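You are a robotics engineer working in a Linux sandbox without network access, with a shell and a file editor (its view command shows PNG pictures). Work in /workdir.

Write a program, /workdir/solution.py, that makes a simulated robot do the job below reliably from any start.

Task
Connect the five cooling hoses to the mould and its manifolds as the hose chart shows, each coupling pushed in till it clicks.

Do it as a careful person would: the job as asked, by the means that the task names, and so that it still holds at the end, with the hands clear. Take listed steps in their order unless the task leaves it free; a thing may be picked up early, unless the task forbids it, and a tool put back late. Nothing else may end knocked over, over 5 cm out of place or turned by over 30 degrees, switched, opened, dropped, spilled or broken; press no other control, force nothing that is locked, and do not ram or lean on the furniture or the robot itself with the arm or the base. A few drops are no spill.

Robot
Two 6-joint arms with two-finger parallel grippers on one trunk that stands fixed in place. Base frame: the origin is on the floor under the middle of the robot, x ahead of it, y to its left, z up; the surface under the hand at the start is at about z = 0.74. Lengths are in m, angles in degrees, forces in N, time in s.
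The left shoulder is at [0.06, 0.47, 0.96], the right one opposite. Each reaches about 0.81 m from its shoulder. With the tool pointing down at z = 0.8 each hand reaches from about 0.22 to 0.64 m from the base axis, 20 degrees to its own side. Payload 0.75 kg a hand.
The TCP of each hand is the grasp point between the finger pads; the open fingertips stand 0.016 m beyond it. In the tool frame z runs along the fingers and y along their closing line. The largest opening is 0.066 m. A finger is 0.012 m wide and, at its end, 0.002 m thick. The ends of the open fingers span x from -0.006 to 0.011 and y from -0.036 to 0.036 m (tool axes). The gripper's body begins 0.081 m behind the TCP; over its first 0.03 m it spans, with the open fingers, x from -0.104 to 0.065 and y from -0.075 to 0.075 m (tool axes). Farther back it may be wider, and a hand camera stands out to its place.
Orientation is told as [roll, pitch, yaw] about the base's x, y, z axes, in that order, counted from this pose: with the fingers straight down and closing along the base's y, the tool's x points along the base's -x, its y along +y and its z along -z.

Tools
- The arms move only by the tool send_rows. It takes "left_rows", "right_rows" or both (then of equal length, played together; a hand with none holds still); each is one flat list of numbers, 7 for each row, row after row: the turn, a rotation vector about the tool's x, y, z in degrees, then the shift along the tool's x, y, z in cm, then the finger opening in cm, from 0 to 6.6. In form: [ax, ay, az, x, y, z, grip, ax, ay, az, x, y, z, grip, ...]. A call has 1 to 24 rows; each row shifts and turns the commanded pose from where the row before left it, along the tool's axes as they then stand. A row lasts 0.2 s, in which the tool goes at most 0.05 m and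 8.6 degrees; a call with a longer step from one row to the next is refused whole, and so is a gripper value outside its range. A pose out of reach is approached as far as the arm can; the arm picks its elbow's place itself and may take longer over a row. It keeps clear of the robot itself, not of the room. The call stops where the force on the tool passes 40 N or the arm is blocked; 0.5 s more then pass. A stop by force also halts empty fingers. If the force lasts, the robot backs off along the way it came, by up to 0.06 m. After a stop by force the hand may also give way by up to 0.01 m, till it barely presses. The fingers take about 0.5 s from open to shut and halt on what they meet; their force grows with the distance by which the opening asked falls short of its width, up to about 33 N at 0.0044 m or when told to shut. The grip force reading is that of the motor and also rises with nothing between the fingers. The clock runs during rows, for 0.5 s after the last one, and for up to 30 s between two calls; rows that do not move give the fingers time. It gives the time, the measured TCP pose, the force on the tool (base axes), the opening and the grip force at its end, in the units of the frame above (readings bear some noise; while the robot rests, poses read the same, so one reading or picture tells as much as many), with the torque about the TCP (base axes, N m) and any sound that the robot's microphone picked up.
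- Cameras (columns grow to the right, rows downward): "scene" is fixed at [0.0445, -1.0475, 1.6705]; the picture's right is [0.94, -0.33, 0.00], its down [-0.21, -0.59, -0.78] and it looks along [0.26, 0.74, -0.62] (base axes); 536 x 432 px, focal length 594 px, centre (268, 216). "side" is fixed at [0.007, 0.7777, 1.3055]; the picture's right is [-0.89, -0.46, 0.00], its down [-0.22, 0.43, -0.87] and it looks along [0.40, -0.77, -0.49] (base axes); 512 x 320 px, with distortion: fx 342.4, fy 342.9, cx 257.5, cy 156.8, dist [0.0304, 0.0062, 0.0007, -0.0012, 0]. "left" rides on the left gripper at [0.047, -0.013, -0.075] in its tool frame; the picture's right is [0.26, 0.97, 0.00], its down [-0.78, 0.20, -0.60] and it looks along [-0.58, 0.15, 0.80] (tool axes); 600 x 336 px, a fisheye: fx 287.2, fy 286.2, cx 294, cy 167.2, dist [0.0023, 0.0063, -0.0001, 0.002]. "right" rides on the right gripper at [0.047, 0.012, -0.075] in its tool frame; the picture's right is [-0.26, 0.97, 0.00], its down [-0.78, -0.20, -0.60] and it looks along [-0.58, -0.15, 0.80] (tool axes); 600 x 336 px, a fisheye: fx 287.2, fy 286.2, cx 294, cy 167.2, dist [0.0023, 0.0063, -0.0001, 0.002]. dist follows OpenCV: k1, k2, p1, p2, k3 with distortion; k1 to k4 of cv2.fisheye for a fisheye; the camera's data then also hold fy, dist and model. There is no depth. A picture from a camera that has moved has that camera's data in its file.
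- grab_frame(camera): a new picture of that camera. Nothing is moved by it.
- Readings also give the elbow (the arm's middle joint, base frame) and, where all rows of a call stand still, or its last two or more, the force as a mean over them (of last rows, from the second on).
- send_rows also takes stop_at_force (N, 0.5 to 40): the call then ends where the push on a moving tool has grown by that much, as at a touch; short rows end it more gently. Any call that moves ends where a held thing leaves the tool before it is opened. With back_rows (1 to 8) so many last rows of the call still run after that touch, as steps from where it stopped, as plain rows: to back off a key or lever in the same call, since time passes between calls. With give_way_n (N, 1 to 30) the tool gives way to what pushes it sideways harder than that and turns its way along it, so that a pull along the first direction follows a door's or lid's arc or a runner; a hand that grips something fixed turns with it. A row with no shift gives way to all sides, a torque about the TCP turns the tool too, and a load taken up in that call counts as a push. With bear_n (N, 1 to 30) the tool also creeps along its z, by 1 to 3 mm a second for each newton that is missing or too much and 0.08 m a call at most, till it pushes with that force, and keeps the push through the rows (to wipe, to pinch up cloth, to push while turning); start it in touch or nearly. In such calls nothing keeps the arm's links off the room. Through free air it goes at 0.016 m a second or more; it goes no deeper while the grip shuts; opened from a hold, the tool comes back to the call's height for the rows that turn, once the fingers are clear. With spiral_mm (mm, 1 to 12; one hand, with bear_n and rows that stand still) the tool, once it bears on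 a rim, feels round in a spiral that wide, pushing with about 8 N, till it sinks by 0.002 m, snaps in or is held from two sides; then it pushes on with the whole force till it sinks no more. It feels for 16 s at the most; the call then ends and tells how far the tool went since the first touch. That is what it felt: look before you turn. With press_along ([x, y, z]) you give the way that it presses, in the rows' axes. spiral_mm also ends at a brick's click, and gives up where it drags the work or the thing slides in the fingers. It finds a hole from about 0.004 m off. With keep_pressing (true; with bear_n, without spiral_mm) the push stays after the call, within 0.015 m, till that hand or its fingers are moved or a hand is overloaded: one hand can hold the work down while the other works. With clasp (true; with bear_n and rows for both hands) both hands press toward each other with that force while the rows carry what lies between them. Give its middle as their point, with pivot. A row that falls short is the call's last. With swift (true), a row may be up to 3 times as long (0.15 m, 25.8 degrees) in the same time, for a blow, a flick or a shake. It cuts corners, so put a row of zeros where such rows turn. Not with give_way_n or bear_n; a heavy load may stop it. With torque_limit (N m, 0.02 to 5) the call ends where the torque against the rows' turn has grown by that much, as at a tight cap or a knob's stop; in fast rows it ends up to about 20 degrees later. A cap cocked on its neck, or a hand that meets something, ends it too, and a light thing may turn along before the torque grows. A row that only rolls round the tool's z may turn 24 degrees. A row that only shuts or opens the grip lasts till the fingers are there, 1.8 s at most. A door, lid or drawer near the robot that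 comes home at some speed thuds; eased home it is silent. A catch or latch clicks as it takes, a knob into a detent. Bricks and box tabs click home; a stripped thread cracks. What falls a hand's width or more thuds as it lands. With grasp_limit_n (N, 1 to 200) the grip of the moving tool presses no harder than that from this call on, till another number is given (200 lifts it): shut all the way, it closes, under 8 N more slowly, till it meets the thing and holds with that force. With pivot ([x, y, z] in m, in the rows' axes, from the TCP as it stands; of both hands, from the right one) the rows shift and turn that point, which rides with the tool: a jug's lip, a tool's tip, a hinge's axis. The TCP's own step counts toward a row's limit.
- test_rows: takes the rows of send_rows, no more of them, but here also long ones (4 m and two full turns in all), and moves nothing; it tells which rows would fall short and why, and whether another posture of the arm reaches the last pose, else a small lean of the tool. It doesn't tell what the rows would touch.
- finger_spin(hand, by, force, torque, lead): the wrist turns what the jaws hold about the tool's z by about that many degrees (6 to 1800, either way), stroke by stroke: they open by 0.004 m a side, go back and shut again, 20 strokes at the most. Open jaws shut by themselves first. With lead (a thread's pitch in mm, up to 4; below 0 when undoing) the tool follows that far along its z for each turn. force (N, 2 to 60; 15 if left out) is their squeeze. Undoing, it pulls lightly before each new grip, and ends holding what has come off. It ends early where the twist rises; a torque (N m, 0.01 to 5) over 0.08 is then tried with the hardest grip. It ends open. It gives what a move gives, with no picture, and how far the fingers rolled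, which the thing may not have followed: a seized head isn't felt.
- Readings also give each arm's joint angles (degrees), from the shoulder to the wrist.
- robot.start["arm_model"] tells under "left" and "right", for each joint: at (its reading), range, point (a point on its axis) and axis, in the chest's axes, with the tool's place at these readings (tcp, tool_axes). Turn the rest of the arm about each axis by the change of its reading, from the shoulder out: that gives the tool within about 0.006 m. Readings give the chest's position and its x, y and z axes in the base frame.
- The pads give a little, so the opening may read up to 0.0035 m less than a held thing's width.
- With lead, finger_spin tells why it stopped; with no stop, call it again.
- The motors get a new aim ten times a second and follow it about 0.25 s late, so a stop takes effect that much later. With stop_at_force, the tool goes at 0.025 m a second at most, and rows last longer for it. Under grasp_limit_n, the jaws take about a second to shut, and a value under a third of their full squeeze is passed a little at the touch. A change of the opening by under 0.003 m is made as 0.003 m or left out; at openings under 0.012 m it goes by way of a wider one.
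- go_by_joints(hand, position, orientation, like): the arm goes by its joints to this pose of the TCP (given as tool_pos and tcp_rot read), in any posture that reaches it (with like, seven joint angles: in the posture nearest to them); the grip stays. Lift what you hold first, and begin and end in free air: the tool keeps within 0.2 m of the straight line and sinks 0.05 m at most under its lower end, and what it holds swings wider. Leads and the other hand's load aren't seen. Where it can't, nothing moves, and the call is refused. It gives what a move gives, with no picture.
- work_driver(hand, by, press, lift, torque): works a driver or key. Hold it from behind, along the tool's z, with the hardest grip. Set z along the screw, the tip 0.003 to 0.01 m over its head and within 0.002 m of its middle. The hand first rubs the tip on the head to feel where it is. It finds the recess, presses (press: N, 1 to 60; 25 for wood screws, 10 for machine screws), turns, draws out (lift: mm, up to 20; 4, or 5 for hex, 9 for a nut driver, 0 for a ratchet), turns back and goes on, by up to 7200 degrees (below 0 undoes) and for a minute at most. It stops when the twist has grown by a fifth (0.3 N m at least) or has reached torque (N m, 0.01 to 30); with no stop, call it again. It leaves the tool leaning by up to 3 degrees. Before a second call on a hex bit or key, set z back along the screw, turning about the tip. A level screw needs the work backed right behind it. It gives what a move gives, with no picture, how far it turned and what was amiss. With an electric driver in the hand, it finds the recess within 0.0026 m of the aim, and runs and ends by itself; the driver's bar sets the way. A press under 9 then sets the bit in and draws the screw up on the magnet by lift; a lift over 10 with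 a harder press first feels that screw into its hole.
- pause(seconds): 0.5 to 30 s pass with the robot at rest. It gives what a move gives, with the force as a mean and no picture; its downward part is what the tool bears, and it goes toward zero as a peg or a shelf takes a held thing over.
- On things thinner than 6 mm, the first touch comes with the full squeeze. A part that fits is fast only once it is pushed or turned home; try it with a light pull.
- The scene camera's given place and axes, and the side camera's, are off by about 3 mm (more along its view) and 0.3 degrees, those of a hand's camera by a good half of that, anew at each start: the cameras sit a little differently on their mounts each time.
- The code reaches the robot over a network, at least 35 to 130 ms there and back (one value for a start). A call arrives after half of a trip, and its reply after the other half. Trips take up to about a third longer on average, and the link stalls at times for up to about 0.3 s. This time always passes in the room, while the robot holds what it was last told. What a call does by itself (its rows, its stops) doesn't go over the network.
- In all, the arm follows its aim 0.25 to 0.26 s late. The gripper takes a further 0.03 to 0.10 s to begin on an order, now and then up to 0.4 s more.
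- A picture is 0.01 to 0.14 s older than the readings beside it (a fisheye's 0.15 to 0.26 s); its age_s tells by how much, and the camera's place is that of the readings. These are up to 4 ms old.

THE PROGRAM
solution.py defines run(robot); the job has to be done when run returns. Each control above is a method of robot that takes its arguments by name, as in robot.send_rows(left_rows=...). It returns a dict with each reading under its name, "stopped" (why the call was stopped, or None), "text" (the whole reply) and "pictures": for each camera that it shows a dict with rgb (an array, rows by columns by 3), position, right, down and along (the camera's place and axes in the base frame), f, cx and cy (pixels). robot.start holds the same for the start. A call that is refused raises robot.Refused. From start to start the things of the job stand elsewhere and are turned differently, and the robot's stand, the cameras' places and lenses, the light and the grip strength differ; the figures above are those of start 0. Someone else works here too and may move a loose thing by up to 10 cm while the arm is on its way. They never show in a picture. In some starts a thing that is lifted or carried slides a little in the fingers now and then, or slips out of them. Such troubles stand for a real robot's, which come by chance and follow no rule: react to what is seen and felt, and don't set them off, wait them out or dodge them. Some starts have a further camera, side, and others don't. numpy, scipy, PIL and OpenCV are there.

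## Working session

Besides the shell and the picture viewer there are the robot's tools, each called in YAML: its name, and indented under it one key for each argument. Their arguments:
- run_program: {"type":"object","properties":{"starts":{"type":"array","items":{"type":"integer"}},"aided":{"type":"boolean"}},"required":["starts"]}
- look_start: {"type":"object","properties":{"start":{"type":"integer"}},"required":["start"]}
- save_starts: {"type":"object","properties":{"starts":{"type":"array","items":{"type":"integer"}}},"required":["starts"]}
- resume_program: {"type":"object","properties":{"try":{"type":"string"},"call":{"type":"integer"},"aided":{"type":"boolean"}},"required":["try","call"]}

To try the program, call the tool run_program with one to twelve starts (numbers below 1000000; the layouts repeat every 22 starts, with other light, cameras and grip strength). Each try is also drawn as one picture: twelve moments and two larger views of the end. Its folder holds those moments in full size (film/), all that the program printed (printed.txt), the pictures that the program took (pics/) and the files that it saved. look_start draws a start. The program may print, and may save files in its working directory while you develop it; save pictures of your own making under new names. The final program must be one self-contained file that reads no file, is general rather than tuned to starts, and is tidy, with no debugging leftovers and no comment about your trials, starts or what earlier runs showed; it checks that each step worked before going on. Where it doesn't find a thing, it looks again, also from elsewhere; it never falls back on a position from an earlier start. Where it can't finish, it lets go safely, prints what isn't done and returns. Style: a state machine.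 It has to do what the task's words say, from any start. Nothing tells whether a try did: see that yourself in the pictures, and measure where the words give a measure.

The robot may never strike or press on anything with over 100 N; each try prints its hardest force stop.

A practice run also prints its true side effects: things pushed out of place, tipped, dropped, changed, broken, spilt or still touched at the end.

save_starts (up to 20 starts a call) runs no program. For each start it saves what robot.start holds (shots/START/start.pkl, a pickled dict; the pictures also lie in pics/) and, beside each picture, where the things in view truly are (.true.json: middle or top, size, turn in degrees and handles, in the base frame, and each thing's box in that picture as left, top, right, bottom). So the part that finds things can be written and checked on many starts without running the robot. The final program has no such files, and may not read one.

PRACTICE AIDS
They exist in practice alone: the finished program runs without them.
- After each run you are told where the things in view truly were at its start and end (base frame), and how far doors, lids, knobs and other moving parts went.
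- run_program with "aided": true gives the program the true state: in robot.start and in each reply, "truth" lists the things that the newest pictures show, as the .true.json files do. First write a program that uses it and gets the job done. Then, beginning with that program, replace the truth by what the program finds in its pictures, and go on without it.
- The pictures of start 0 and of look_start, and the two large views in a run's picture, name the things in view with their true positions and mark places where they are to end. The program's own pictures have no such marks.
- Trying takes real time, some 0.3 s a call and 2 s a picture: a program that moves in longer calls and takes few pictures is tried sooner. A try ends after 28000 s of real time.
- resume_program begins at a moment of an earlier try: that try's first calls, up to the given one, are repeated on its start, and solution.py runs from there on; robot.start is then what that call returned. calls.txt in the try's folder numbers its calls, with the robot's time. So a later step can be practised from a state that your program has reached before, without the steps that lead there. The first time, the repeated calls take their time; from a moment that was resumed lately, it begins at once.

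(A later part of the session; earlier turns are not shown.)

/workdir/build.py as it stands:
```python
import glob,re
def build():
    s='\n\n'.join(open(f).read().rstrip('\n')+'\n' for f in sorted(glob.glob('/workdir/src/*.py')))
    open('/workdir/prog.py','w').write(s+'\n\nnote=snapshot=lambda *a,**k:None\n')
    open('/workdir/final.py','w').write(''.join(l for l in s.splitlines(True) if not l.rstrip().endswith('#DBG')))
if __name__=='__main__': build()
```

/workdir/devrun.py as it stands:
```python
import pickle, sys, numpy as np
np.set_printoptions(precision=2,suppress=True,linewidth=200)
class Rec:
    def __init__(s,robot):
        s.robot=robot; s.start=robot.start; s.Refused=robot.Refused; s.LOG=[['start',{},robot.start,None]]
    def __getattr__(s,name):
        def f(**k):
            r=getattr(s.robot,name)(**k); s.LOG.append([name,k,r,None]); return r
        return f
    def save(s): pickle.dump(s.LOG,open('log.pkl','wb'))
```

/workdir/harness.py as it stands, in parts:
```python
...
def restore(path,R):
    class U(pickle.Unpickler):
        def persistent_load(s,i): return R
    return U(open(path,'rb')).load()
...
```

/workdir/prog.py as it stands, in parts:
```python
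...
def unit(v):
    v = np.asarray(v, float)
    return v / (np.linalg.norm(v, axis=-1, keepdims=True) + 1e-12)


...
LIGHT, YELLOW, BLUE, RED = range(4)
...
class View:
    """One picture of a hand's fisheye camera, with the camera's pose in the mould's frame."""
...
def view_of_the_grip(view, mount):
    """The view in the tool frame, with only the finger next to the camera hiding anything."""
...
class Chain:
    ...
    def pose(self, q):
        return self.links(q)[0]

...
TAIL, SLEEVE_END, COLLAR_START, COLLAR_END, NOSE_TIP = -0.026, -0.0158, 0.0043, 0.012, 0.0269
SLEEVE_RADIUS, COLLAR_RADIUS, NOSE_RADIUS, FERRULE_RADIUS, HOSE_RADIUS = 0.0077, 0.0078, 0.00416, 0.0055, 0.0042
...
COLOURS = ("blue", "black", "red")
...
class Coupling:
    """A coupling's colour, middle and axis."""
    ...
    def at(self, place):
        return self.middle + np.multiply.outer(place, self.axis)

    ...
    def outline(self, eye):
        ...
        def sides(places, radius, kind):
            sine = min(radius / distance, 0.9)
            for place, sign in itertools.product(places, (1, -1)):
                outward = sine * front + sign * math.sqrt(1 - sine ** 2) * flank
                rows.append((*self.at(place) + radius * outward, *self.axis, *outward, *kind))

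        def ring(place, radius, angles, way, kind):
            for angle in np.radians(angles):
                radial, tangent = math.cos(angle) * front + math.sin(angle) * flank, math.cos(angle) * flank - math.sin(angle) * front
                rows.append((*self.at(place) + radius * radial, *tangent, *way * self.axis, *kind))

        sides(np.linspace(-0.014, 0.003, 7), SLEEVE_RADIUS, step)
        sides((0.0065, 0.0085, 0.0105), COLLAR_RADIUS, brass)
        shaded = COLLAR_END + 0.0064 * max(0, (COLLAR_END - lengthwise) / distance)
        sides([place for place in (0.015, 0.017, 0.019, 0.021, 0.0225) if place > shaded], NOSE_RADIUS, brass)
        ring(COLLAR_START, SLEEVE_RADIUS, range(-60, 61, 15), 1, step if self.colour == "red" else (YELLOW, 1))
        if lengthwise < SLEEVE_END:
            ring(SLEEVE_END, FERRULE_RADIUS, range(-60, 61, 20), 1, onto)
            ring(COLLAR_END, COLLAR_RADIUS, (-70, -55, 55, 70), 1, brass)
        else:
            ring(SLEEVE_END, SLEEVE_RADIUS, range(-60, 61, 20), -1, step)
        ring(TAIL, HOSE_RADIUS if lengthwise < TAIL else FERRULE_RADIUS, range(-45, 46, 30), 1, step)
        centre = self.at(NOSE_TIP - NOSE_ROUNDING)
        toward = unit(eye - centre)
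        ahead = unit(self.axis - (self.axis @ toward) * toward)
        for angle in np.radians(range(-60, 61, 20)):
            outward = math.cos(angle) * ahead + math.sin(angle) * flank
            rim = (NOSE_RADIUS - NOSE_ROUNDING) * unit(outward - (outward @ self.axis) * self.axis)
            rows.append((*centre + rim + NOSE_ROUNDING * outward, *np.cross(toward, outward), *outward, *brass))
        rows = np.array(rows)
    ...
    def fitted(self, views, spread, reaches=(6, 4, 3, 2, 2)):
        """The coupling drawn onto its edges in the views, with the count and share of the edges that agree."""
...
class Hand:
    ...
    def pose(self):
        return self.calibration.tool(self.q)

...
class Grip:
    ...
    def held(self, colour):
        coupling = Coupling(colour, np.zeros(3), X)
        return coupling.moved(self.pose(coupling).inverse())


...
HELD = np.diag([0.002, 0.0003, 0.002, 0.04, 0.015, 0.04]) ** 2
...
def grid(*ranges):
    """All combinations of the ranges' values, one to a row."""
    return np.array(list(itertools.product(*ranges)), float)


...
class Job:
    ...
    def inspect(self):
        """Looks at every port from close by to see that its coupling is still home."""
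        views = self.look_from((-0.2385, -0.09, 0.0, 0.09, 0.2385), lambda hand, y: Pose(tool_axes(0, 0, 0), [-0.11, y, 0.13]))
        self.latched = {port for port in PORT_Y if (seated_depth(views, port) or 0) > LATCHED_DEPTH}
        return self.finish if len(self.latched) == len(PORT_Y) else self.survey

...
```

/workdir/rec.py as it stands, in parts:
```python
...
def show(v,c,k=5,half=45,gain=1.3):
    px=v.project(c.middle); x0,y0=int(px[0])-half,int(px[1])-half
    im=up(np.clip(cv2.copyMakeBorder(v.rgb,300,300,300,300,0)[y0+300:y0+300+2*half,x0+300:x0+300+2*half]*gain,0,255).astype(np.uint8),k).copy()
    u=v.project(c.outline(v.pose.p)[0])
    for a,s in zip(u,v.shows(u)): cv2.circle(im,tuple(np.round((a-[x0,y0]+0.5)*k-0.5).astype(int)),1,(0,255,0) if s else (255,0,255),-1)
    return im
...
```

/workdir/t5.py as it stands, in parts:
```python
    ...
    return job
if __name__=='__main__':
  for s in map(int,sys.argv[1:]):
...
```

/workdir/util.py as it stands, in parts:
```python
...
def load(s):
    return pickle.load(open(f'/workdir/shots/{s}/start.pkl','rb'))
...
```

resume_program:
  try: "017_start27"
  call: 265

```text
start 27: the program ran to its end; ended at 387 s after 11 calls; force stops 0; side effects: wh plug1b is still touched; picture: runs/018_start27/film.png
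truly, at the start (base frame, m): blue hose middle [0.271, 0.231, 0.745]; blue coupling middle [0.385, 0.27, 0.748], turned -100.0 degrees; blue coupling middle [0.38, 0.176, 0.748], turned -88.0 degrees; blue hose middle [0.301, 0.02, 0.745]; blue coupling middle [0.416, 0.072, 0.748], turned -94.0 degrees; blue coupling middle [0.409, -0.045, 0.748], turned -93.0 degrees; black hose middle [0.351, 0.1, 0.748]; black coupling middle [0.483, 0.119, 0.748], turned -104.0 degrees; black coupling middle [0.429, 0.007, 0.748], turned -109.0 degrees; red hose middle [0.316, -0.219, 0.745]; red coupling middle [0.418, -0.143, 0.748], turned -82.0 degrees; red coupling middle [0.435, -0.262, 0.748], turned -82.0 degrees; red hose middle [0.371, -0.438, 0.745]; red coupling middle [0.488, -0.391, 0.748], turned -97.0 degrees; red coupling middle [0.474, -0.511, 0.748], turned -97.0 degrees
truly, at the end (base frame, m): blue hose middle [0.271, 0.231, 0.745]; blue coupling middle [0.385, 0.27, 0.748], turned -100.0 degrees; blue coupling middle [0.38, 0.176, 0.748], turned -88.0 degrees; blue hose middle [0.411, 0.069, 0.767]; blue coupling middle [0.513, 0.165, 0.79], turned -90.0 degrees; blue coupling middle [0.513, -0.028, 0.791], turned -90.0 degrees; black hose middle [0.357, 0.105, 0.749]; black coupling middle [0.482, 0.118, 0.748], turned -110.0 degrees; black coupling middle [0.437, 0.006, 0.749], turned -114.0 degrees; red hose middle [0.371, -0.24, 0.759]; red coupling middle [0.427, -0.13, 0.748], turned -61.0 degrees; red coupling middle [0.513, -0.265, 0.79], turned -90.0 degrees; red hose middle [0.404, -0.237, 0.777]; red coupling middle [0.513, -0.162, 0.79], turned -90.0 degrees; red coupling middle [0.513, -0.312, 0.79], turned -91.0 degrees
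[266]   press 4/0.0 [ 5.1  0.2 -1.1] [ 6.4 15.7  1.6]   b0.0 [-0.   0.7]
[267]   press 8/0.0 [ 5.7  0.7 -0.9] [-13.7  -5.1   0.1]   b0.0 [0.3 0.4]
[268]   press 12/0.0 [10.1  0.7 -0.4] [-22.6 -13.3  -4.4]   b0.0 [0.  0.2]
[269]   press 16/2.4 [11.7  0.9 -0.7] [-31.1 -19.4  -3.9]   b0.0 [-0.1  0.1]
[270]   press 16/2.4 [12.   1.  -0.8] [-31.5 -20.6  -3.7]   b0.4 [-0.2 -0.1]
[271]   press 17/2.4 [12.4  0.9 -0.4] [-20.6  -4.9   0.1]   b0.8 [-0.6 -0. ]
[272]   press 17/2.4 [16.5  1.   0. ] [-28.8 -16.   -3.7] snap  b1.2 [-0.3  0.3]
[273]   press 8/0.0 [16.3  0.5  0.2] [-23.1 -16.9  -3.2]   b0.0 [-0.2 -0.1]
[274]   press 0/0.0 [16.1 -0.1  0.5] [-10.8 -13.2  -0.4]   b0.0 [-0.1 -0.1]
[275]   press -6/-0.0 [15.9 -0.5  0.6] [ 4.3 -3.4 -3.4]   b0.0 [-0.2 -0. ]
[276]   press 0/0.0 [16.  -0.2  0.3] [ 9.9 13.4  0.8]   b0.0 [0.1 0.2]
real 8 s
```

```bash
cd /workdir; sed -n '/^\[4[89][0-9]\] move right red.* 6 /,/^\[52[0-9]\] -- push/p' runs/017_start33/notes.txt | cut -c1-130 | head -42; cat > hv.py <<'E'
# hv.py RUN call call ... : in-hand close-ups with the fitted outline and the port's rim
import sys,harness
from rec import *
run=sys.argv[1]; L=pickle.load(open(f'runs/{run}/log.pkl','rb')); ims=[]
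import glob,os
S=sorted(int(os.path.basename(f)[:-4]) for f in glob.glob(f'runs/{run}/states/*.pkl')); base=S[0]
for c in map(int,sys.argv[2:]):
    while L[c-base][0]!='grab_frame': c-=1
    s=min(x for x in S if x>=c); job,_=harness.restore(f'runs/{run}/states/{s}.pkl',None); h=job.hand
    if job.held is None: job,_=harness.restore(f'runs/{run}/states/{max(x for x in S if x<c)}.pkl',None); h=job.hand
    v=view_of_the_grip(View(L[c-base][2]['pictures'][h.side],h.side,0.0145,h.white),h.calibration.mount)
    t=job.held.fitted([v],HELD); ims.append(show(v,t,3,80,1.5)); print(c,t.middle*1e3,t.axis,t.agree,t.share)
save('a',grid(ims,3))
E
rm -f tmp/a.png; python3 hv.py 017_start33 497 503 518
```

```text
[486] move right red [ -98.2 -323.5    8. ] 6 {'lean': 17, 'roll': 0, 'place': -0.006, 'opening': 0.034} roll 16 cost 1.33 None
[486] -- pick
[489]   seen [ 0.8  0.7 -0.1] 42 0.71 1.00 55
[491]   seen [ 0.1  0.3 -0.1] 36 0.63 0.93 48
[492]   down [-4.4 -3.   9.1] [-3.8 -3.7  3.9]
[493]   down [-3.1 -2.4  3.1] [-5.6 -5.9  3.6]
[494]   down [-1.6 -2.   0. ] [-7.7 -4.2  5.9]
[495]   shut 0.0145 [-0.7 -1.5  0.2]
[495]   taken [-3.8  0.  12.7] [-0.963 -0.     0.271]
[495] -- carry
[496] -- aim
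[497]   held [-1.9  0.2  9.4] [-0.97   0.007  0.245] 20 0.45 [14, 15, 15, 20]
[498]   tip [-25.1  -2.5  -8.7] [ 1.     0.003 -0.013]
[500]   held [-1.9  0.2  9.5] [-0.97   0.011  0.245] 20 0.45 [20]
[500]   tip [-15.3  -0.5  -1.8]
[501]   tip [-10.1   1.   -1.6]
[503]   held [-1.8  0.3  9.5] [-0.972  0.007  0.233] 16 0.35 [16, 18, 13, 16]
[503]   tip [-6.2 -0.1  0.3]
[504]   tip [-2.5 -0.8  1. ]
[505]   tip [-1.4  0.6 -0.9]
[506]   tip [-1.6  2.5 -1.3]
[506] -- push
[507]   press 3/0.0 [-1.6  4.3 -5.7] [2.9 6.  2. ]  
[508]   press 2/0.0 [-1.5  5.2 -5.4] [-15.7 -15.3   1.6]  
[509]   press 0/0.0 [-1.9  6.4 -6.1] [3.7 4.1 1.6]  
[511] -- aim
[512]   held [-1.9  0.2  9.6] [-0.971  0.011  0.238] 18 0.41 [18]
[513]   tip [-21.9   0.6   4.6] [1.    0.    0.003]
[515]   held [-1.6  0.2  9. ] [-0.972  0.012  0.236] 17 0.39 [17, 10, 17, 16]
[515]   tip [-15.2  -1.    2.6]
[516]   tip [-10.9   0.    2.5]
[518]   held [-1.5  0.4  9.1] [-0.972  0.004  0.234] 19 0.41 [19]
[518]   tip [-6.2  0.3  0.4]
[519]   tip [-2.8 -0.4  1. ]
[520]   tip [-2.2  0.2 -0. ]
[521]   tip [-1.9  2.  -0.7]
[521] -- push
497 [-1.6  0.2  9.2] [-1.   0.   0.2] 15 0.3409090909090909
503 [-1.7  0.3  9.5] [-1.   0.   0.2] 18 0.391304347826087
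518 [-1.3  0.4  8.8] [-1.   0.   0.2] 21 0.4772727272727273Traceback (most recent call last):
  File "/workdir/hv.py", line 13, in <module>
    save('a',grid(ims,3))
             ~~~~^^^^^^^
  File "/workdir/prog.py", line 1236, in grid
    return np.array(list(itertools.product(*ranges)), float)
                         ~~~~~~~~~~~~~~~~~^^^^^^^^^
TypeError: 'int' object is not iterable
```

View /workdir/tmp/a.png

```text
The path /workdir/tmp/a.png does not exist. Please provide a valid path.
```

```bash
cd /workdir && sed -i 's/\bgrid(/combinations_of(/g' src/i_job.py && python3 build.py && python3 hv.py 017_start33 497 503 518
```

```text
497 [-1.6  0.2  9.2] [-1.   0.   0.2] 15 0.3409090909090909
503 [-1.7  0.3  9.5] [-1.   0.   0.2] 18 0.391304347826087
518 [-1.3  0.4  8.8] [-1.   0.   0.2] 21 0.4772727272727273
```

View /workdir/tmp/a.png

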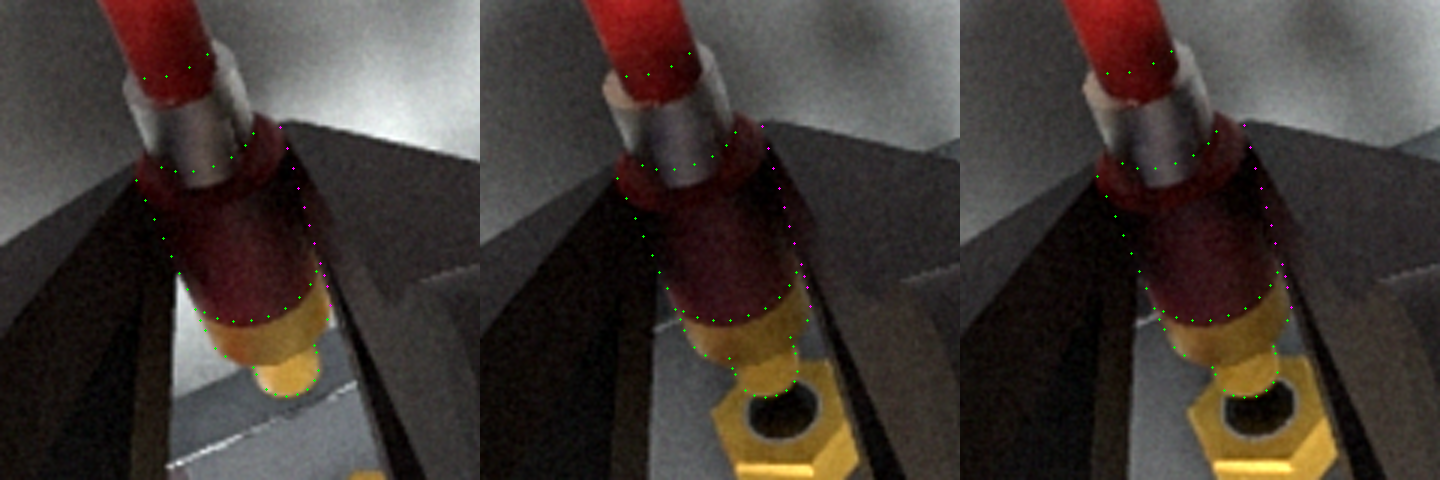

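```bash
cd /workdir && cat > mkheld.py <<'E'
import harness,re,sys,glob,pickle,numpy as np
from prog import *
nums=lambda s:[float(x) for x in re.findall(r'-?\d+\.?\d*',s)]
D=[]
for r in sorted(sum((glob.glob(f'runs/{a}*') for a in sys.argv[1:]),[])):
    L=pickle.load(open(r+'/log.pkl','rb')); snap=False
    for l in open(r+'/notes.txt'):
        if not l.startswith('['): continue
        c=int(l.split(']')[0][1:])
        if '] move' in l: w=l.split(); side,col=w[2],w[3]; n=0
        if '  taken' in l: tk=Coupling(col,np.array(nums(l.split('[')[2]))/1e3,nums(l.split('[')[3])[:3]); pics=[]
        if '  held' in l: pics.append(c)
        if '-- push' in l: n+=1; cp=c
        if 'snap' in l: snap=True
        if snap and 'press 0/' in l:
            snap=False; t=np.array(nums(l.split('[')[2].split(']')[0]))/1e3
            if n==1:
                job,_=harness.restore(f'{r}/states/{cp}.pkl',None); h=job.hand
                err=h.pose.R.T@(t-[0.015,0,0])
                D.append(dict(run=r[9:],call=cp,side=side,taken=tk,tip=job.held.at(NOSE_TIP)-err,held=job.held,mount=h.calibration.mount,white=h.white,pics=[L[k][2]['pictures'][side] for k in pics[-3:]]))
pickle.dump(D,open('tmp/held.pkl','wb')); print(len(D))
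E
python3 mkheld.py 016 017 && cat > t9.py <<'E'
from rec import *
import util
D=pickle.load(open('tmp/held.pkl','rb')); ims=[]
for d in D[::6]:
    v=view_of_the_grip(View(d['pics'][1],d['side'],0.0145,d['white']),d['mount']); t=d['taken'].fitted([v],HELD)
    ims.append(show(v,t,3,62,1.5)); cv2.putText(ims[-1],'%s %d %d'%(d['run'][5:],d['call'],t.agree),(3,14),0,0.5,(255,255,0))
save('a',util.grid(ims,4))
E
rm -f tmp/a.png; python3 t9.py
```

```text
72
```

View /workdir/tmp/a.png

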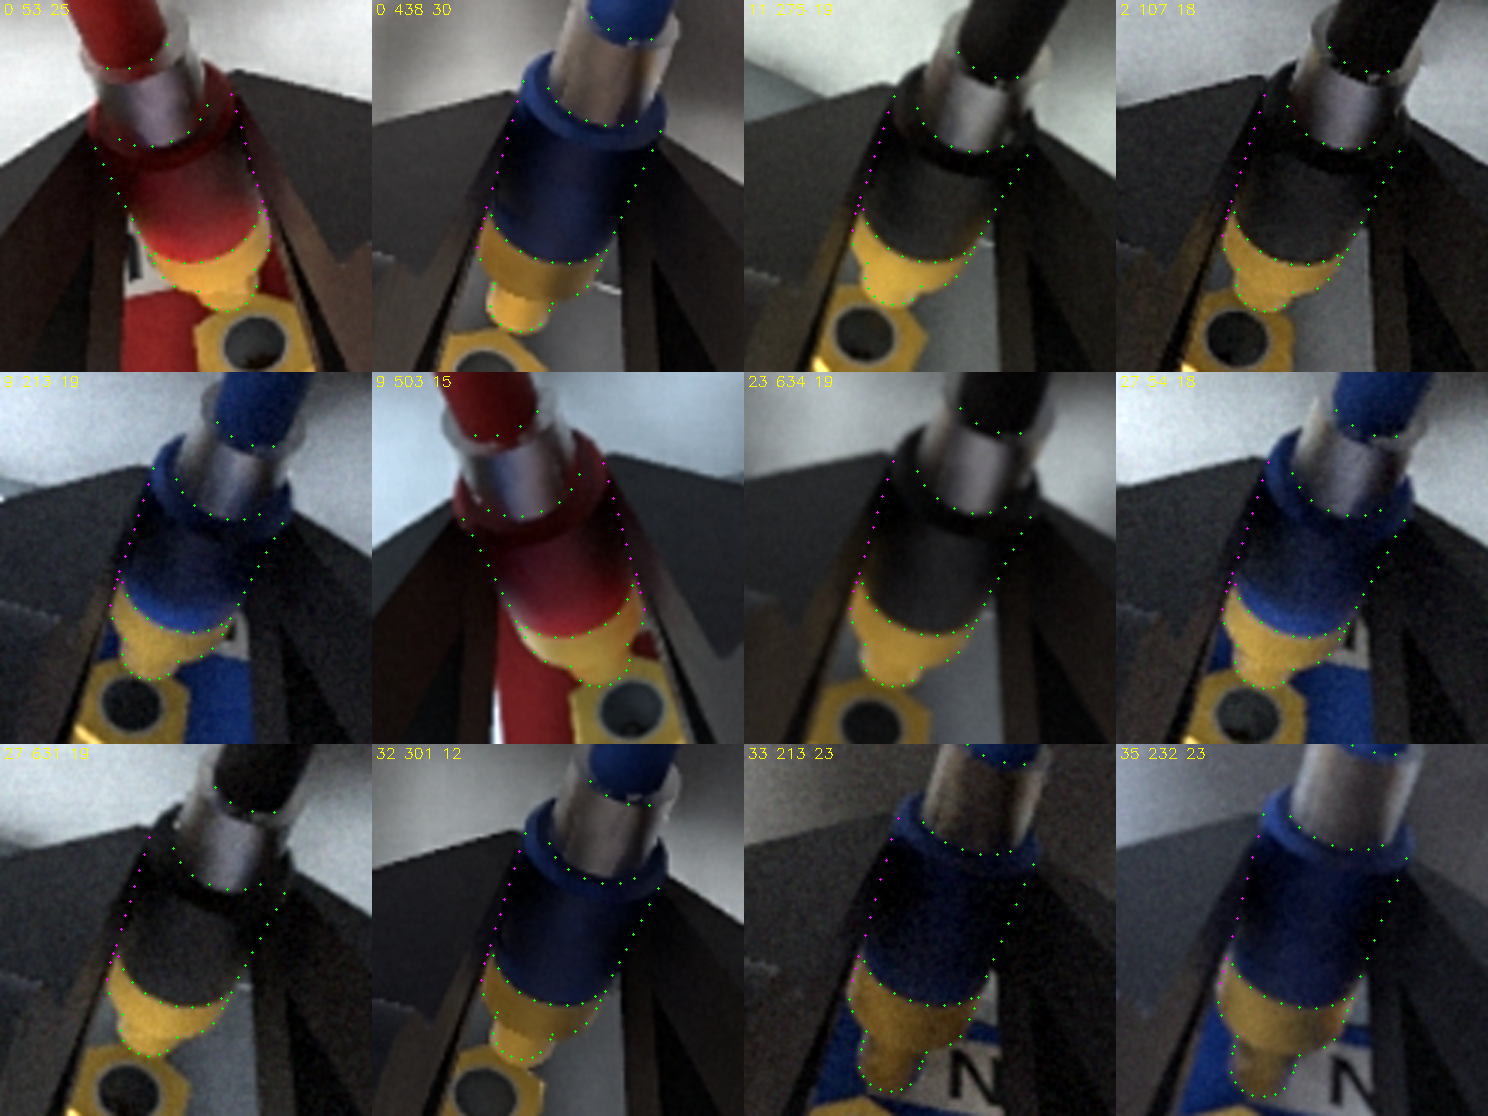

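```bash
cd /workdir && cat > t10.py <<'E'
from rec import *
import prog,sys,inspect,textwrap
D=pickle.load(open('tmp/held.pkl','rb'))
for d in D: d['V']=[view_of_the_grip(View(p,d['side'],0.0145,d['white']),d['mount']) for p in d['pics']]
def err(d,c):
    s=unit((d['tip']-d['mount'].p)*(1,0,1)); e=c.at(NOSE_TIP)-d['tip']; return 1e3*np.array([e@s,e@np.cross(s,Y),e[1]])
src=textwrap.dedent(inspect.getsource(Coupling.outline))
def variant(*subs):
    s=src
    for a,b in subs: assert a in s,a; s=s.replace(a,b)
    g=vars(prog).copy(); exec(s,g); Coupling.outline=g['outline']
LI=[("range(-60, 61, 20), 1, onto)","range(-60, 61, 15), 1, (LIGHT, -1))"),("range(-45, 46, 30), 1, step)","range(-45, 46, 15), 1, (LIGHT, 1))")]
MORE=[("range(-60, 61, 20), 1, onto)","range(-60, 61, 15), 1, onto)"),("range(-45, 46, 30), 1, step)","range(-45, 46, 15), 1, step)")]
NS=[("sides(np.linspace(-0.014, 0.003, 7), SLEEVE_RADIUS, step)","pass")]
if __name__=='__main__':
  print('taken',np.mean([err(d,d['taken']) for d in D],0),np.std([err(d,d['taken']) for d in D],0))
  for name,subs in dict(base=[],light=LI,more=MORE,ns=NS,lightns=LI+NS,morens=MORE+NS).items():
    variant(*subs)
    for sp in (0.002,0.0007):
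      H=np.diag([sp,0.0003,sp,0.04*sp/.002,0.015,0.04*sp/.002])**2
      for k in (0,1,2):
        F=[d['taken'].fitted([d['V'][k]],H) for d in D]; E=np.array([err(d,f) for d,f in zip(D,F)])
        if k!=1 and name!='base': continue
        print(name,sp,k,'mean',E.mean(0),'sd',E.std(0),'max',np.abs(E-E.mean(0)).max(0),'agree',np.percentile([f.agree for f in F],[0,10,50]),{c:round(E[[d['taken'].colour==c for d in D],0].mean(),1).item() for c in COLOURS})
E
python3 t10.py
```

```text
taken [ 1.14 -0.51  0.04] [0.85 0.9  0.42]
base 0.002 0 mean [0.37 0.18 0.02] sd [0.86 0.71 0.34] max [3.67 2.05 1.62] agree [10.  16.1 22. ] {'blue': 0.5, 'black': 0.6, 'red': 0.1}
base 0.002 1 mean [0.28 0.15 0.06] sd [0.93 0.71 0.39] max [3.73 2.04 1.76] agree [ 7. 14. 19.] {'blue': 0.5, 'black': 0.6, 'red': -0.0}Traceback (most recent call last):
  File "/workdir/t10.py", line 22, in <module>
    F=[d['taken'].fitted([d['V'][k]],H) for d in D]; E=np.array([err(d,f) for d,f in zip(D,F)])
                          ~~~~~~^^^
IndexError: list index out of range
```

```bash
cd /workdir && ls && wc -l src/*.py && cat solution.py && cat harness.py && cat build.py
```

```text
RESUME
__pycache__
an1.py
an10.py
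an11.py
an12.py
an13.py
an14.py
an15.py
an16.py
an17.py
an18.py
an19.py
an2.py
an20.py
an3.py
an4.py
an5.py
an6.py
an7.py
an8.py
an9.py
build.py
bundle.py
bundle2.py
bundle3.py
cam.py
dev.py
devrun.py
ex.py
exp.py
final.py
harness.py
hv.py
kin.py
lay.py
mkheld.py
pics
prog.py
pu.py
reach.py
rec.py
rig0.py
runs
shots
solution.py
src
src_v1
start0
sv.py
t1.py
t10.py
t2.py
t3.py
t4.py
t5.py
t6.py
t7.py
t8.py
t9.py
tmp
util.py
   64 src/a_geometry.py
  163 src/b_camera.py
  156 src/c_mould.py
  127 src/d_arm.py
  228 src/e_coupling.py
  100 src/f_hose.py
  153 src/g_hand.py
  218 src/h_plan.py
  358 src/i_job.py
 1567 total
import sys; sys.path.insert(0,'/workdir')
import harness,pickle,glob
def run(robot):
    r=open('/workdir/RESUME').read().split()
    import os
    s=os.path.basename(os.getcwd()).split('start')[1]
    key=[x for x in r if x.split('@')[0].endswith('start'+s)][0].split('@')
    harness.run(robot,resume=(key[0],int(key[1])),script=lambda job:job.push(),echo=True)
import sys,time,pickle,traceback,os,shutil,copy; sys.path.insert(0,'/workdir')
import numpy as np, cv2
import prog
from devrun import Rec
import rec
np.set_printoptions(precision=1,suppress=True,linewidth=200)
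class P(pickle.Pickler):
    def persistent_id(s,o): return 'robot' if isinstance(o,Rec) else None
def restore(path,R):
    class U(pickle.Unpickler):
        def persistent_load(s,i): return R
    return U(open(path,'rb')).load()
def run(robot,resume=None,script=None,echo=False):
    """resume=(try,call)"""
    R=Rec(robot); f=open('notes.txt','w'); n=[0]; base=resume[1] if resume else 0; box={}
    call=lambda:base+len(R.LOG)-1
    os.makedirs('states',exist_ok=True)
    def note(*a):
        t=['[%d]'%call(),*[np.array2string(x,precision=3) if isinstance(x,np.ndarray) and abs(np.linalg.norm(x)-1)<1e-6 else x for x in a]]
        print(*t,file=f); f.flush()
        if echo: print(*t)
        if a[0]=='--' and not os.path.exists('states/%d.pkl'%call()):
            with open('states/%d.pkl'%call(),'wb') as g: P(g).dump((box['job'],a[1]))
    def snapshot(job,views,C):
        n[0]+=1; im=rec.draw(views,C,job.hoses,S=760); cv2.putText(im,'%d call %d'%(n[0],call()),(5,15),0,0.5,(0,255,0))
        cv2.imwrite('survey%02d.png'%n[0],im[...,::-1])
        pickle.dump(dict(views=[(v.rgb,v.side,v.opening,v.focal,v.centre,v.dist,v.pose.R,v.pose.p,[h.white for h in job.hands if h.side==v.side][0]) for v in views],clicked=set(job.latched),
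            hoses=[(h.colour,h.path,[(c.middle,c.axis,c.port) for c in h.ends]) for h in job.hoses]),open('survey%02d.pkl'%n[0],'wb'))
    prog.note,prog.snapshot=note,snapshot
    def pr(*a):
        note('PRINT',*a)
        if not echo: print('[%d]'%call(),*[str(x)[:110] for x in a])
    prog.print=pr
    t=time.time()
    try:
        if resume:
            job,state=restore('/workdir/runs/%s/states/%d.pkl'%resume,R)
            for k,v in vars(prog.Job.__new__(prog.Job)).items(): job.__dict__.setdefault(k,v)
            box['job']=job
            if script: script(job)
            else: job.resume_at=state; job.run()
        else:
            job=box['job']=prog.Job(R); job.run()
    except Exception: note(traceback.format_exc()); print(traceback.format_exc()[-600:])
    finally:
        if not isinstance(robot,Fake): R.save()
        print('real %.0f s'%(time.time()-t))
class Fake:
    class Refused(Exception): pass
    def __init__(s,path): s.L=pickle.load(open(path,'rb')); s.start=s.L[0][2]; s.i=0
    def __getattr__(s,name):
        def f(**k):
            s.i+=1; assert s.L[s.i][0]==name,(s.i,name); return s.L[s.i][2]
        return f
if __name__=='__main__':
    os.chdir('runs/'+sys.argv[1]); run(Fake('log.pkl'))
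import glob,re
def build():
    s='\n\n'.join(open(f).read().rstrip('\n')+'\n' for f in sorted(glob.glob('/workdir/src/*.py')))
    open('/workdir/prog.py','w').write(s+'\n\nnote=snapshot=lambda *a,**k:None\n')
    open('/workdir/final.py','w').write(''.join(l for l in s.splitlines(True) if not l.rstrip().endswith('#DBG')))
if __name__=='__main__': build()
```

```bash
cd /workdir && cat src/i_job.py
```

```text
# ---------------------------------------------------------------- the job

HELD = np.diag([0.002, 0.0003, 0.002, 0.04, 0.015, 0.04]) ** 2
TRAVEL_HEIGHT, CARRY_HEIGHT, AIM_ABOVE, LATCHED_DEPTH = 0.14, 0.082, 0.0005, 0.0125
STATIONS = np.arange(-0.525, 0.56, 0.105)
MOST_SETBACKS, MOST_MOVES = 14, 32


def combinations_of(*ranges):
    """All combinations of the ranges' values, one to a row."""
    return np.array(list(itertools.product(*ranges)), float)


class Presser:
    """Pushes a held coupling into its port with a given force, and keeps it straight meanwhile.

    The arm is soft across its length and must not be led too far, so a hard push also leans away from the shoulder.
    The last of the push comes from bending the wrist, while the friction in the shoulder and the elbow bears the load.
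    """

    LONGEST_LEAD = 0.070

    def __init__(self, hand, held, mouth, roll):
        self.hand, self.held, self.mouth, self.roll = hand, held, mouth, roll
        self.play = np.clip(300 * (self.straight(mouth + 0.01 * X) - self.straight(mouth)), -1, 1) * hand.PLAY
        self.trim, self.lift, self.anchor, self.clicked = np.zeros(6), 0.0, hand.q, False

    def straight(self, tip):
        q = self.hand.calibration.joints_for(presenting(self.held, tip, self.roll), self.hand.q)
        return self.hand.q if q is None else q

    def press(self, force, bend=0.0):
        hand = self.hand
        tip = hand.pose(self.held.at(NOSE_TIP))
        if not bend:
            self.anchor = self.straight(tip)
            self.trim = np.clip(self.trim + 0.4 * (self.anchor - hand.q), -0.02, 0.02)
        self.lift = np.clip(self.lift - 1500 * (tip[2] - self.mouth[2] - AIM_ABOVE), -6, 6)
        away = -Y if hand.side == "left" else Y
        for aside in np.arange(0, 0.8, 0.025):
            push = force * (X + aside * away - 0.12 * Z) + self.lift * (force > 0) * Z
            aim = self.anchor + self.trim + np.sign(force) * self.play + hand.lead_for(push, self.mouth)
            if np.linalg.norm(hand.chain.pose(aim + hand.SAG).p - hand.chain.pose(self.anchor).p) < self.LONGEST_LEAD:
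                break
        aim[4] -= math.radians(bend)
        stopped = hand.command([(hand.q + hand.play + aim) / 2, aim])
        self.clicked = self.clicked or "snap" in hand.heard or "click" in hand.heard
        note("  press %.0f/%.1f" % (force + bend, force * aside), (hand.pose(self.held.at(NOSE_TIP)) - self.mouth) * 1e3, hand.force, hand.heard, stopped or "", "b%.1f" % bend, np.degrees(np.arcsin((hand.pose.R @ self.held.axis)[1:])))  #DBG
        return stopped


class Job:
    """The state machine: each state is a method that gives the next one."""

    def __init__(self, robot):
        self.robot = robot
        self.hands = [Hand(robot, side) for side in SIDES]
        self.planner = Planner(self.hands)
        self.latched, self.tried, self.hoses = set(), set(), []
        self.move = self.hand = self.spot = self.held = self.taken = None
        self.setbacks = self.moves_made = self.pushes = 0

    def run(self):
        state = self.find_the_mould
        state = getattr(self, getattr(self, "resume_at", "find_the_mould"))  #DBG
        while state:
            note("--", state.__name__)  #DBG
            try:
                state = state()
            except (Trouble, self.robot.Refused, np.linalg.LinAlgError) as trouble:
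                print("Setback:", trouble)
                self.setbacks += 1
                state = self.let_go if state in (self.recover, self.lay_down) else self.recover

    # Moving about and looking

    def station(self, hand, y, near=False):
        return Pose(tool_axes(0, 6, 0), [-0.15 if near else max(-0.3, hand.calibration.base(0.225 * X)[0]), y, 0.2])

    def travel(self, hand, target, grip=WIDE_OPEN):
        """Goes to the target over everything on the table, after the other hand has made room."""
        self.make_room(hand, target.p[1])
        corners = [pose.shifted(max(0.0, TRAVEL_HEIGHT - pose.p[2]) * Z) for pose in (hand.pose, target)]
        hand.go(*corners, target, grip=grip, pace=0.045)

    def make_room(self, hand, y):
        other = self.hands[hand is self.hands[0]]
        outward = 1 if other.side == "left" else -1
        if (other.pose.p[1] - y) * outward < 0.34:
            other.go(other.pose.shifted(max(0.0, TRAVEL_HEIGHT - other.pose.p[2]) * Z), self.station(other, y + 0.4 * outward), pace=0.045)

    def look_from(self, places, pose_at):
        """Views from these places along the table, each taken by the nearer hand."""
        middle, views = self.hands[0].calibration.base(np.array([0.3, 0, 1]))[1], []
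        for hand in sorted(self.hands, key=lambda hand: abs(hand.pose.p[1] - middle)):
            own = sorted(y for y in places if (y > middle) == (hand.side == "left"))
            nearer_end = own and abs(own[-1] - hand.pose.p[1]) < abs(own[0] - hand.pose.p[1])
            for y in own[::-1] if nearer_end else own:
                if hand.ease_of(pose_at(hand, y)) > 0:
                    self.travel(hand, pose_at(hand, y))
                    views.append(hand.look())
        return views

    def near_station(self, hand, y):
        return self.station(hand, y, near=True)

    def read_table(self, views):
        """Finds the couplings and the hoses between them. Tells whether all were found beyond doubt."""
        plugged = [coupling_in(port, PORT_COLOUR[port]) for port in sorted(self.latched)]
        loose, hoses, sure = loose_couplings(views, plugged), [], True
        note("loose", " ".join("%s(%.0f,%.0f,%.0f|%.0f|%.2f)" % (c.colour[:3], *c.middle * 1e3, math.degrees(math.atan2(c.axis[1], c.axis[0])), c.score) for c in loose))  #DBG
        for colour, pairs in CHART.items():
            for port in itertools.chain(*pairs):
                depth = seated_depth(views, port) if port not in self.latched and port in self.tried else None
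                if depth is not None:
                    plugged.append(coupling_in(port, colour, depth))
                    loose = [c for c in loose if np.linalg.norm(c.middle - plugged[-1].middle) > 0.012]
            ends = [c for c in plugged + loose if c.colour == colour][:2 * len(pairs) + 1]
            found, margin = trace_hoses(views, ends, len(pairs))
            note("  ", colour, "%.1f" % margin, ["%.1f" % hose.score for hose in found])  #DBG
            hoses, sure = hoses + found, sure and len(found) == len(pairs) and margin > 5
        self.hoses = hoses
        snapshot(self, views, loose + plugged)  #DBG
        for end in loose:
            if end.middle[2] < 0.0125:
                end.middle[2], end.axis = LYING_HEIGHT, unit(end.axis * (1, 1, 0))
        return sure

    def measure_held(self):
        """Finds the coupling between the fingers, where it may have slid."""
        view = view_of_the_grip(self.hand.look(), self.hand.calibration.mount)
        fits = [self.taken.fitted([view], HELD)]
        if fits[0].share < 0.4:
            across = np.cross(self.taken.axis, Y)
            for depth in (-0.004, 0, 0.003):
                twists = [np.r_[along * self.taken.axis + (depth + aside) * across, tilt * across] for along, aside, tilt in
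                          combinations_of(np.arange(-0.014, 0.0141, 0.001), (-0.001, 0, 0.001), np.arange(-0.6, 0.61, 0.05))]
                fits.append(likeliest(view, self.taken, np.array(twists)).fitted([view], HELD))
        best = max(fits, key=lambda fit: fit.agree + 5 * (fit is fits[0]))
        note("  held", best.middle * 1e3, best.axis, best.agree, "%.2f" % best.share, [fit.agree for fit in fits])  #DBG
        if best.agree < 8 or not self.hand.holds_coupling():
            raise Trouble("the coupling does not show between the fingers")
        self.held = best
        if best is not fits[0]:
            self.taken = best

    def tip_offset(self):
        return self.hand.pose(self.held.at(NOSE_TIP)) - port_mouth(self.move.port)

    def before_port(self, gap):
        return presenting(self.held, port_mouth(self.move.port) + AIM_ABOVE * Z - gap * X, self.move.roll)

    def way_over_to(self, goal):
        """Poses that take the held coupling up, clear of the mould and over to the goal."""
        def above(pose, gap):
            nose = pose(self.held.at(NOSE_TIP))
            return pose.shifted(max(0.0, CARRY_HEIGHT - nose[2]) * Z + min(0.0, -gap - nose[0]) * X * (abs(nose[1]) < 0.32))

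        start = self.hand.pose
        lifted = above(start, 0.03)
        back = start.shifted((lifted.p - start.p) * X)
        clear = lifted.shifted(min(0.0, -0.04 - lifted(self.held.at(NOSE_TIP))[0]) * X)
        return back, lifted, clear, above(goal, 0.04), goal

    # States

    def find_the_mould(self):
        for hand in self.hands:
            view = View(self.robot.start["pictures"][hand.side], hand.side, hand.opening)
            mount = camera_mount([view], hand.reported.inverse() @ view.reported)
            hand.calibration = Calibration(hand.chain, find_mould(view)[0], mount, 0.015)
            hand.calibration.moved_to(hand.q)
            hand.calibration.locate(view, hand.q)
            hand.white = mat_colour(view)
        for hand in self.hands:
            outward, sightings = 1 if hand.side == "left" else -1, 0
            for y, yaw in ((0.2, 15), (0.42, 40), (0.3, 25), (0.1, 10), (0.15, 30)):
                if sightings < 2:
                    self.travel(hand, Pose(tool_axes(0, -5, -yaw * outward), [-0.18, y * outward, 0.15]))
                    sightings += hand.look().located
            note(hand.side, sightings)  #DBG
            if not sightings:
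                print("The mould was not found.")
                return self.finish
        return self.survey

    def survey(self):
        """Looks over the part of the table where work is left; where something is missing, looks again from nearer."""
        if len(self.latched) == len(PORT_Y):
            return self.inspect
        places = [PORT_Y[port] for port in PORT_Y if port not in self.latched]
        places += [y for hose in self.hoses if {end.port for end in hose.ends} - self.latched for y in hose.path[:, 1]]
        wanted = (STATIONS > min(places) - 0.1) & (STATIONS < max(places) + 0.1) | (len(self.hoses) < 5)
        far_off = {round(end.middle[1], 1) for hose in self.hoses for end in hose.ends if end.port is None and end.middle[0] > -0.025}
        views = self.look_from(STATIONS[wanted], self.station) + self.look_from(far_off, self.near_station)
        if not self.read_table(views):
            views += self.look_from(STATIONS[~wanted], self.station) + self.look_from(STATIONS[:-1] + 0.05, self.near_station)
            self.read_table(views)
        return self.choose

    def choose(self):
        if self.setbacks >= MOST_SETBACKS or self.moves_made >= MOST_MOVES:
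            return self.finish
        self.moves_made += 1
        seated = [(hose, end) for hose in self.hoses for end in hose.ends if end.port and end.port not in self.latched]
        moves = [move for hose, end in seated for move in self.planner.ways(hose, end, [end.port], things_round(self.hoses, end)).values()
                 if move.roll is not None]
        for move in moves or self.planner.moves(self.hoses, self.latched | {end.port for _, end in seated}):
            self.spot = self.planner.spot_for(move, self.hoses) if move.roll is None else None
            if self.spot or move.roll is not None:
                self.move, self.hand = move, move.hand
                note("move", move.hand.side, move.end.colour, move.end.middle * 1e3, move.port, vars(move.grip), "roll", move.roll, "cost %.2f" % move.cost, self.spot and self.spot.middle * 1e3)  #DBG
                return self.pick
        self.move = None
        raise Trouble("no coupling is seen that can be taken")

    def pick(self):
        hand, grip, coupling = self.hand, self.move.grip, self.move.end
        lying = coupling.middle[2] < 0.0125
        self.make_room(hand, PORT_Y[self.move.port])
        self.travel(hand, grip.pose(coupling).shifted(0.06 * Z), grip.opening)
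        for height in (0.024, None):
            view, shifts = hand.look(), np.arange(-0.006, 0.0061, 0.0015)
            near = [np.r_[x, y, 0, turn * np.cross(Z, coupling.axis)] for x, y, turn in combinations_of(shifts, shifts, np.arange(-0.2, 0.21, 0.1))]
            spread = np.diag([0.003, 0.003, 0.0008 if lying else 0.002, 0.08, 0.08, 0.03 if lying else 0.06]) ** 2
            seen = max((guess.fitted([view], spread, (9, 6, 4, 3, 2)) for guess in (coupling, likeliest(view, coupling, np.array(near)))),
                       key=lambda fit: fit.agree)
            score = likeness(view, seen.middle[None], seen.axis[None])[0][COLOURS.index(seen.colour), 0]
            note("  seen", (seen.middle - coupling.middle) * 1e3, seen.agree, "%.2f %.2f" % (seen.share, score), view.agree)  #DBG
            if score < 0.55 or seen.agree < 12:
                raise Trouble("the coupling is no longer where it lay")
            coupling = seen
            if lying:
                coupling.middle[2], coupling.axis = LYING_HEIGHT, unit(coupling.axis * (1, 1, 0))
            if height:
                hand.go(grip.pose(coupling).shifted(height * Z), pace=0.02)
        goal = grip.pose(coupling)
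        for height in (0.012, 0.004, 0.0):
            hand.creep(hand.pose(PINCH), goal(PINCH) + height * Z, -Z)
            note("  down", (hand.pose(PINCH) - goal(PINCH)) * 1e3, hand.force)  #DBG
        hand.set_grip(0)
        note("  shut", hand.opening, (hand.pose(PINCH) - goal(PINCH)) * 1e3)  #DBG
        if not hand.holds_coupling():
            raise Trouble("the fingers did not close on one coupling")
        held = coupling.moved(hand.pose.inverse())
        self.held = self.taken = Coupling(held.colour, held.middle * (1, 0, 1), held.axis * (1, 0, 1))
        self.pushes = 0
        note("  taken", self.held.middle * 1e3, self.held.axis)  #DBG
        return self.push if self.move.end.port else self.lay_down if self.spot else self.carry

    def carry(self):
        self.hand.go(*self.way_over_to(self.before_port(0.038)), pace=0.025)
        return self.aim

    def aim(self):
        hand, mouth = self.hand, port_mouth(self.move.port) + AIM_ABOVE * Z
        self.measure_held()
        hand.go(self.before_port(0.022), pace=0.01)
        note("  tip", self.tip_offset() * 1e3, hand.pose.R @ self.held.axis)  #DBG
        for _ in range(4):
            for gap in (0.015, 0.01, 0.006, 0.003):
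                hand.creep(hand.pose(self.held.at(NOSE_TIP)), mouth - gap * X, X)
                if gap in (0.015, 0.006):
                    self.measure_held()
                note("  tip", self.tip_offset() * 1e3)  #DBG
            if np.linalg.norm(self.tip_offset()[1:] - (0, AIM_ABOVE)) < 0.0015:
                break
            hand.go(self.before_port(0.034), self.before_port(0.022), pace=0.012)
        else:
            raise Trouble("the coupling cannot be brought before its port")
        for gap in (0.001, -0.001):
            hand.creep(hand.pose(self.held.at(NOSE_TIP)), mouth - gap * X, X)
            note("  tip", self.tip_offset() * 1e3)  #DBG
        return self.push

    def push(self):
        """Pushes harder and harder till the coupling clicks, then tries it with a light pull."""
        hand, port = self.hand, self.move.port
        presser = Presser(hand, self.held, port_mouth(port), self.move.roll)
        self.tried.add(port)
        if not self.move.end.port:
            hand.play = presser.play
        force = bend = 0.0
        while bend < 2.3:
            if bend or force >= 24 or np.linalg.norm(hand.force) > 28:
                bend += 0.4
            else:
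                force += 4 if force < 16 else 2.7
            stopped, tip = presser.press(force, bend), self.tip_offset()
            if presser.clicked or stopped or np.linalg.norm(tip[1:]) > 0.004 or force > 18 and tip[0] < 0.006:
                break
        if not stopped:
            presser.press(force / 2)
        presser.press(0)
        if not hand.holds_coupling():
            raise Trouble("the coupling slipped from the fingers")
        if presser.clicked or self.move.end.port and tip[0] > LATCHED_DEPTH:
            presser.press(-6)
            fast = self.tip_offset()[0] > tip[0] - 0.003
            presser.press(0)
            if fast:
                self.latched.add(port)
                return self.let_go
        hand.go(hand.pose.shifted(-0.03 * X), pace=0.01)
        self.pushes += 1
        if self.pushes == 3:
            raise Trouble("the coupling did not click")
        self.taken = self.held
        hand.go(self.before_port(0.038), pace=0.02)
        return self.aim

    def lay_down(self):
        goal = presenting(self.held, self.spot.at(NOSE_TIP) + 0.002 * Z, self.move.grip.roll, self.spot.axis)
        self.hand.go(*self.way_over_to(goal)[:-1], goal.shifted(0.03 * Z), pace=0.025)
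        self.measure_held()
        goal = presenting(self.held, self.spot.at(NOSE_TIP) + 0.002 * Z, self.move.grip.roll, self.spot.axis)
        self.hand.go(goal, pace=0.01)
        return self.let_go

    def let_go(self):
        self.held = None
        for hand in self.hands:
            if hand.pose.p[2] < 0.1 or hand.grip == 0:
                hand.set_grip(0.028)
                try:
                    hand.go(hand.pose.shifted(0.05 * Z - 0.01 * X), pace=0.02)
                except Trouble as trouble:
                    print("Setback:", trouble)
        return self.survey if self.setbacks < MOST_SETBACKS else self.finish

    def recover(self):
        """Notes what went wrong, so that the next try differs, and finds a place for a coupling that is still held."""
        if self.move:
            self.planner.setbacks.append((self.move.end.middle, self.hand.side, self.move.grip.lean))
        if self.held and self.hand.holds_coupling():
            self.spot = self.planner.spot_for(self.move, self.hoses)
            if self.spot:
                return self.lay_down
        return self.let_go

    def inspect(self):
        """Looks at every port from close by to see that its coupling is still home."""
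        views = self.look_from((-0.2385, -0.09, 0.0, 0.09, 0.2385), lambda hand, y: Pose(tool_axes(0, 0, 0), [-0.11, y, 0.13]))
        self.latched = {port for port in PORT_Y if (seated_depth(views, port) or 0) > LATCHED_DEPTH}
        return self.finish if len(self.latched) == len(PORT_Y) else self.survey

    def finish(self):
        for hand, y in zip(self.hands, (0.3, -0.3)):
            try:
                self.travel(hand, self.station(hand, y))
            except (Trouble, self.robot.Refused) as trouble:
                print("Setback:", trouble)
        missing = [port for port in PORT_Y if port not in self.latched]
        print("Not connected: ports " + ", ".join(missing) if missing else "All five hoses are connected.")


def run(robot):
    Job(robot).run()
```

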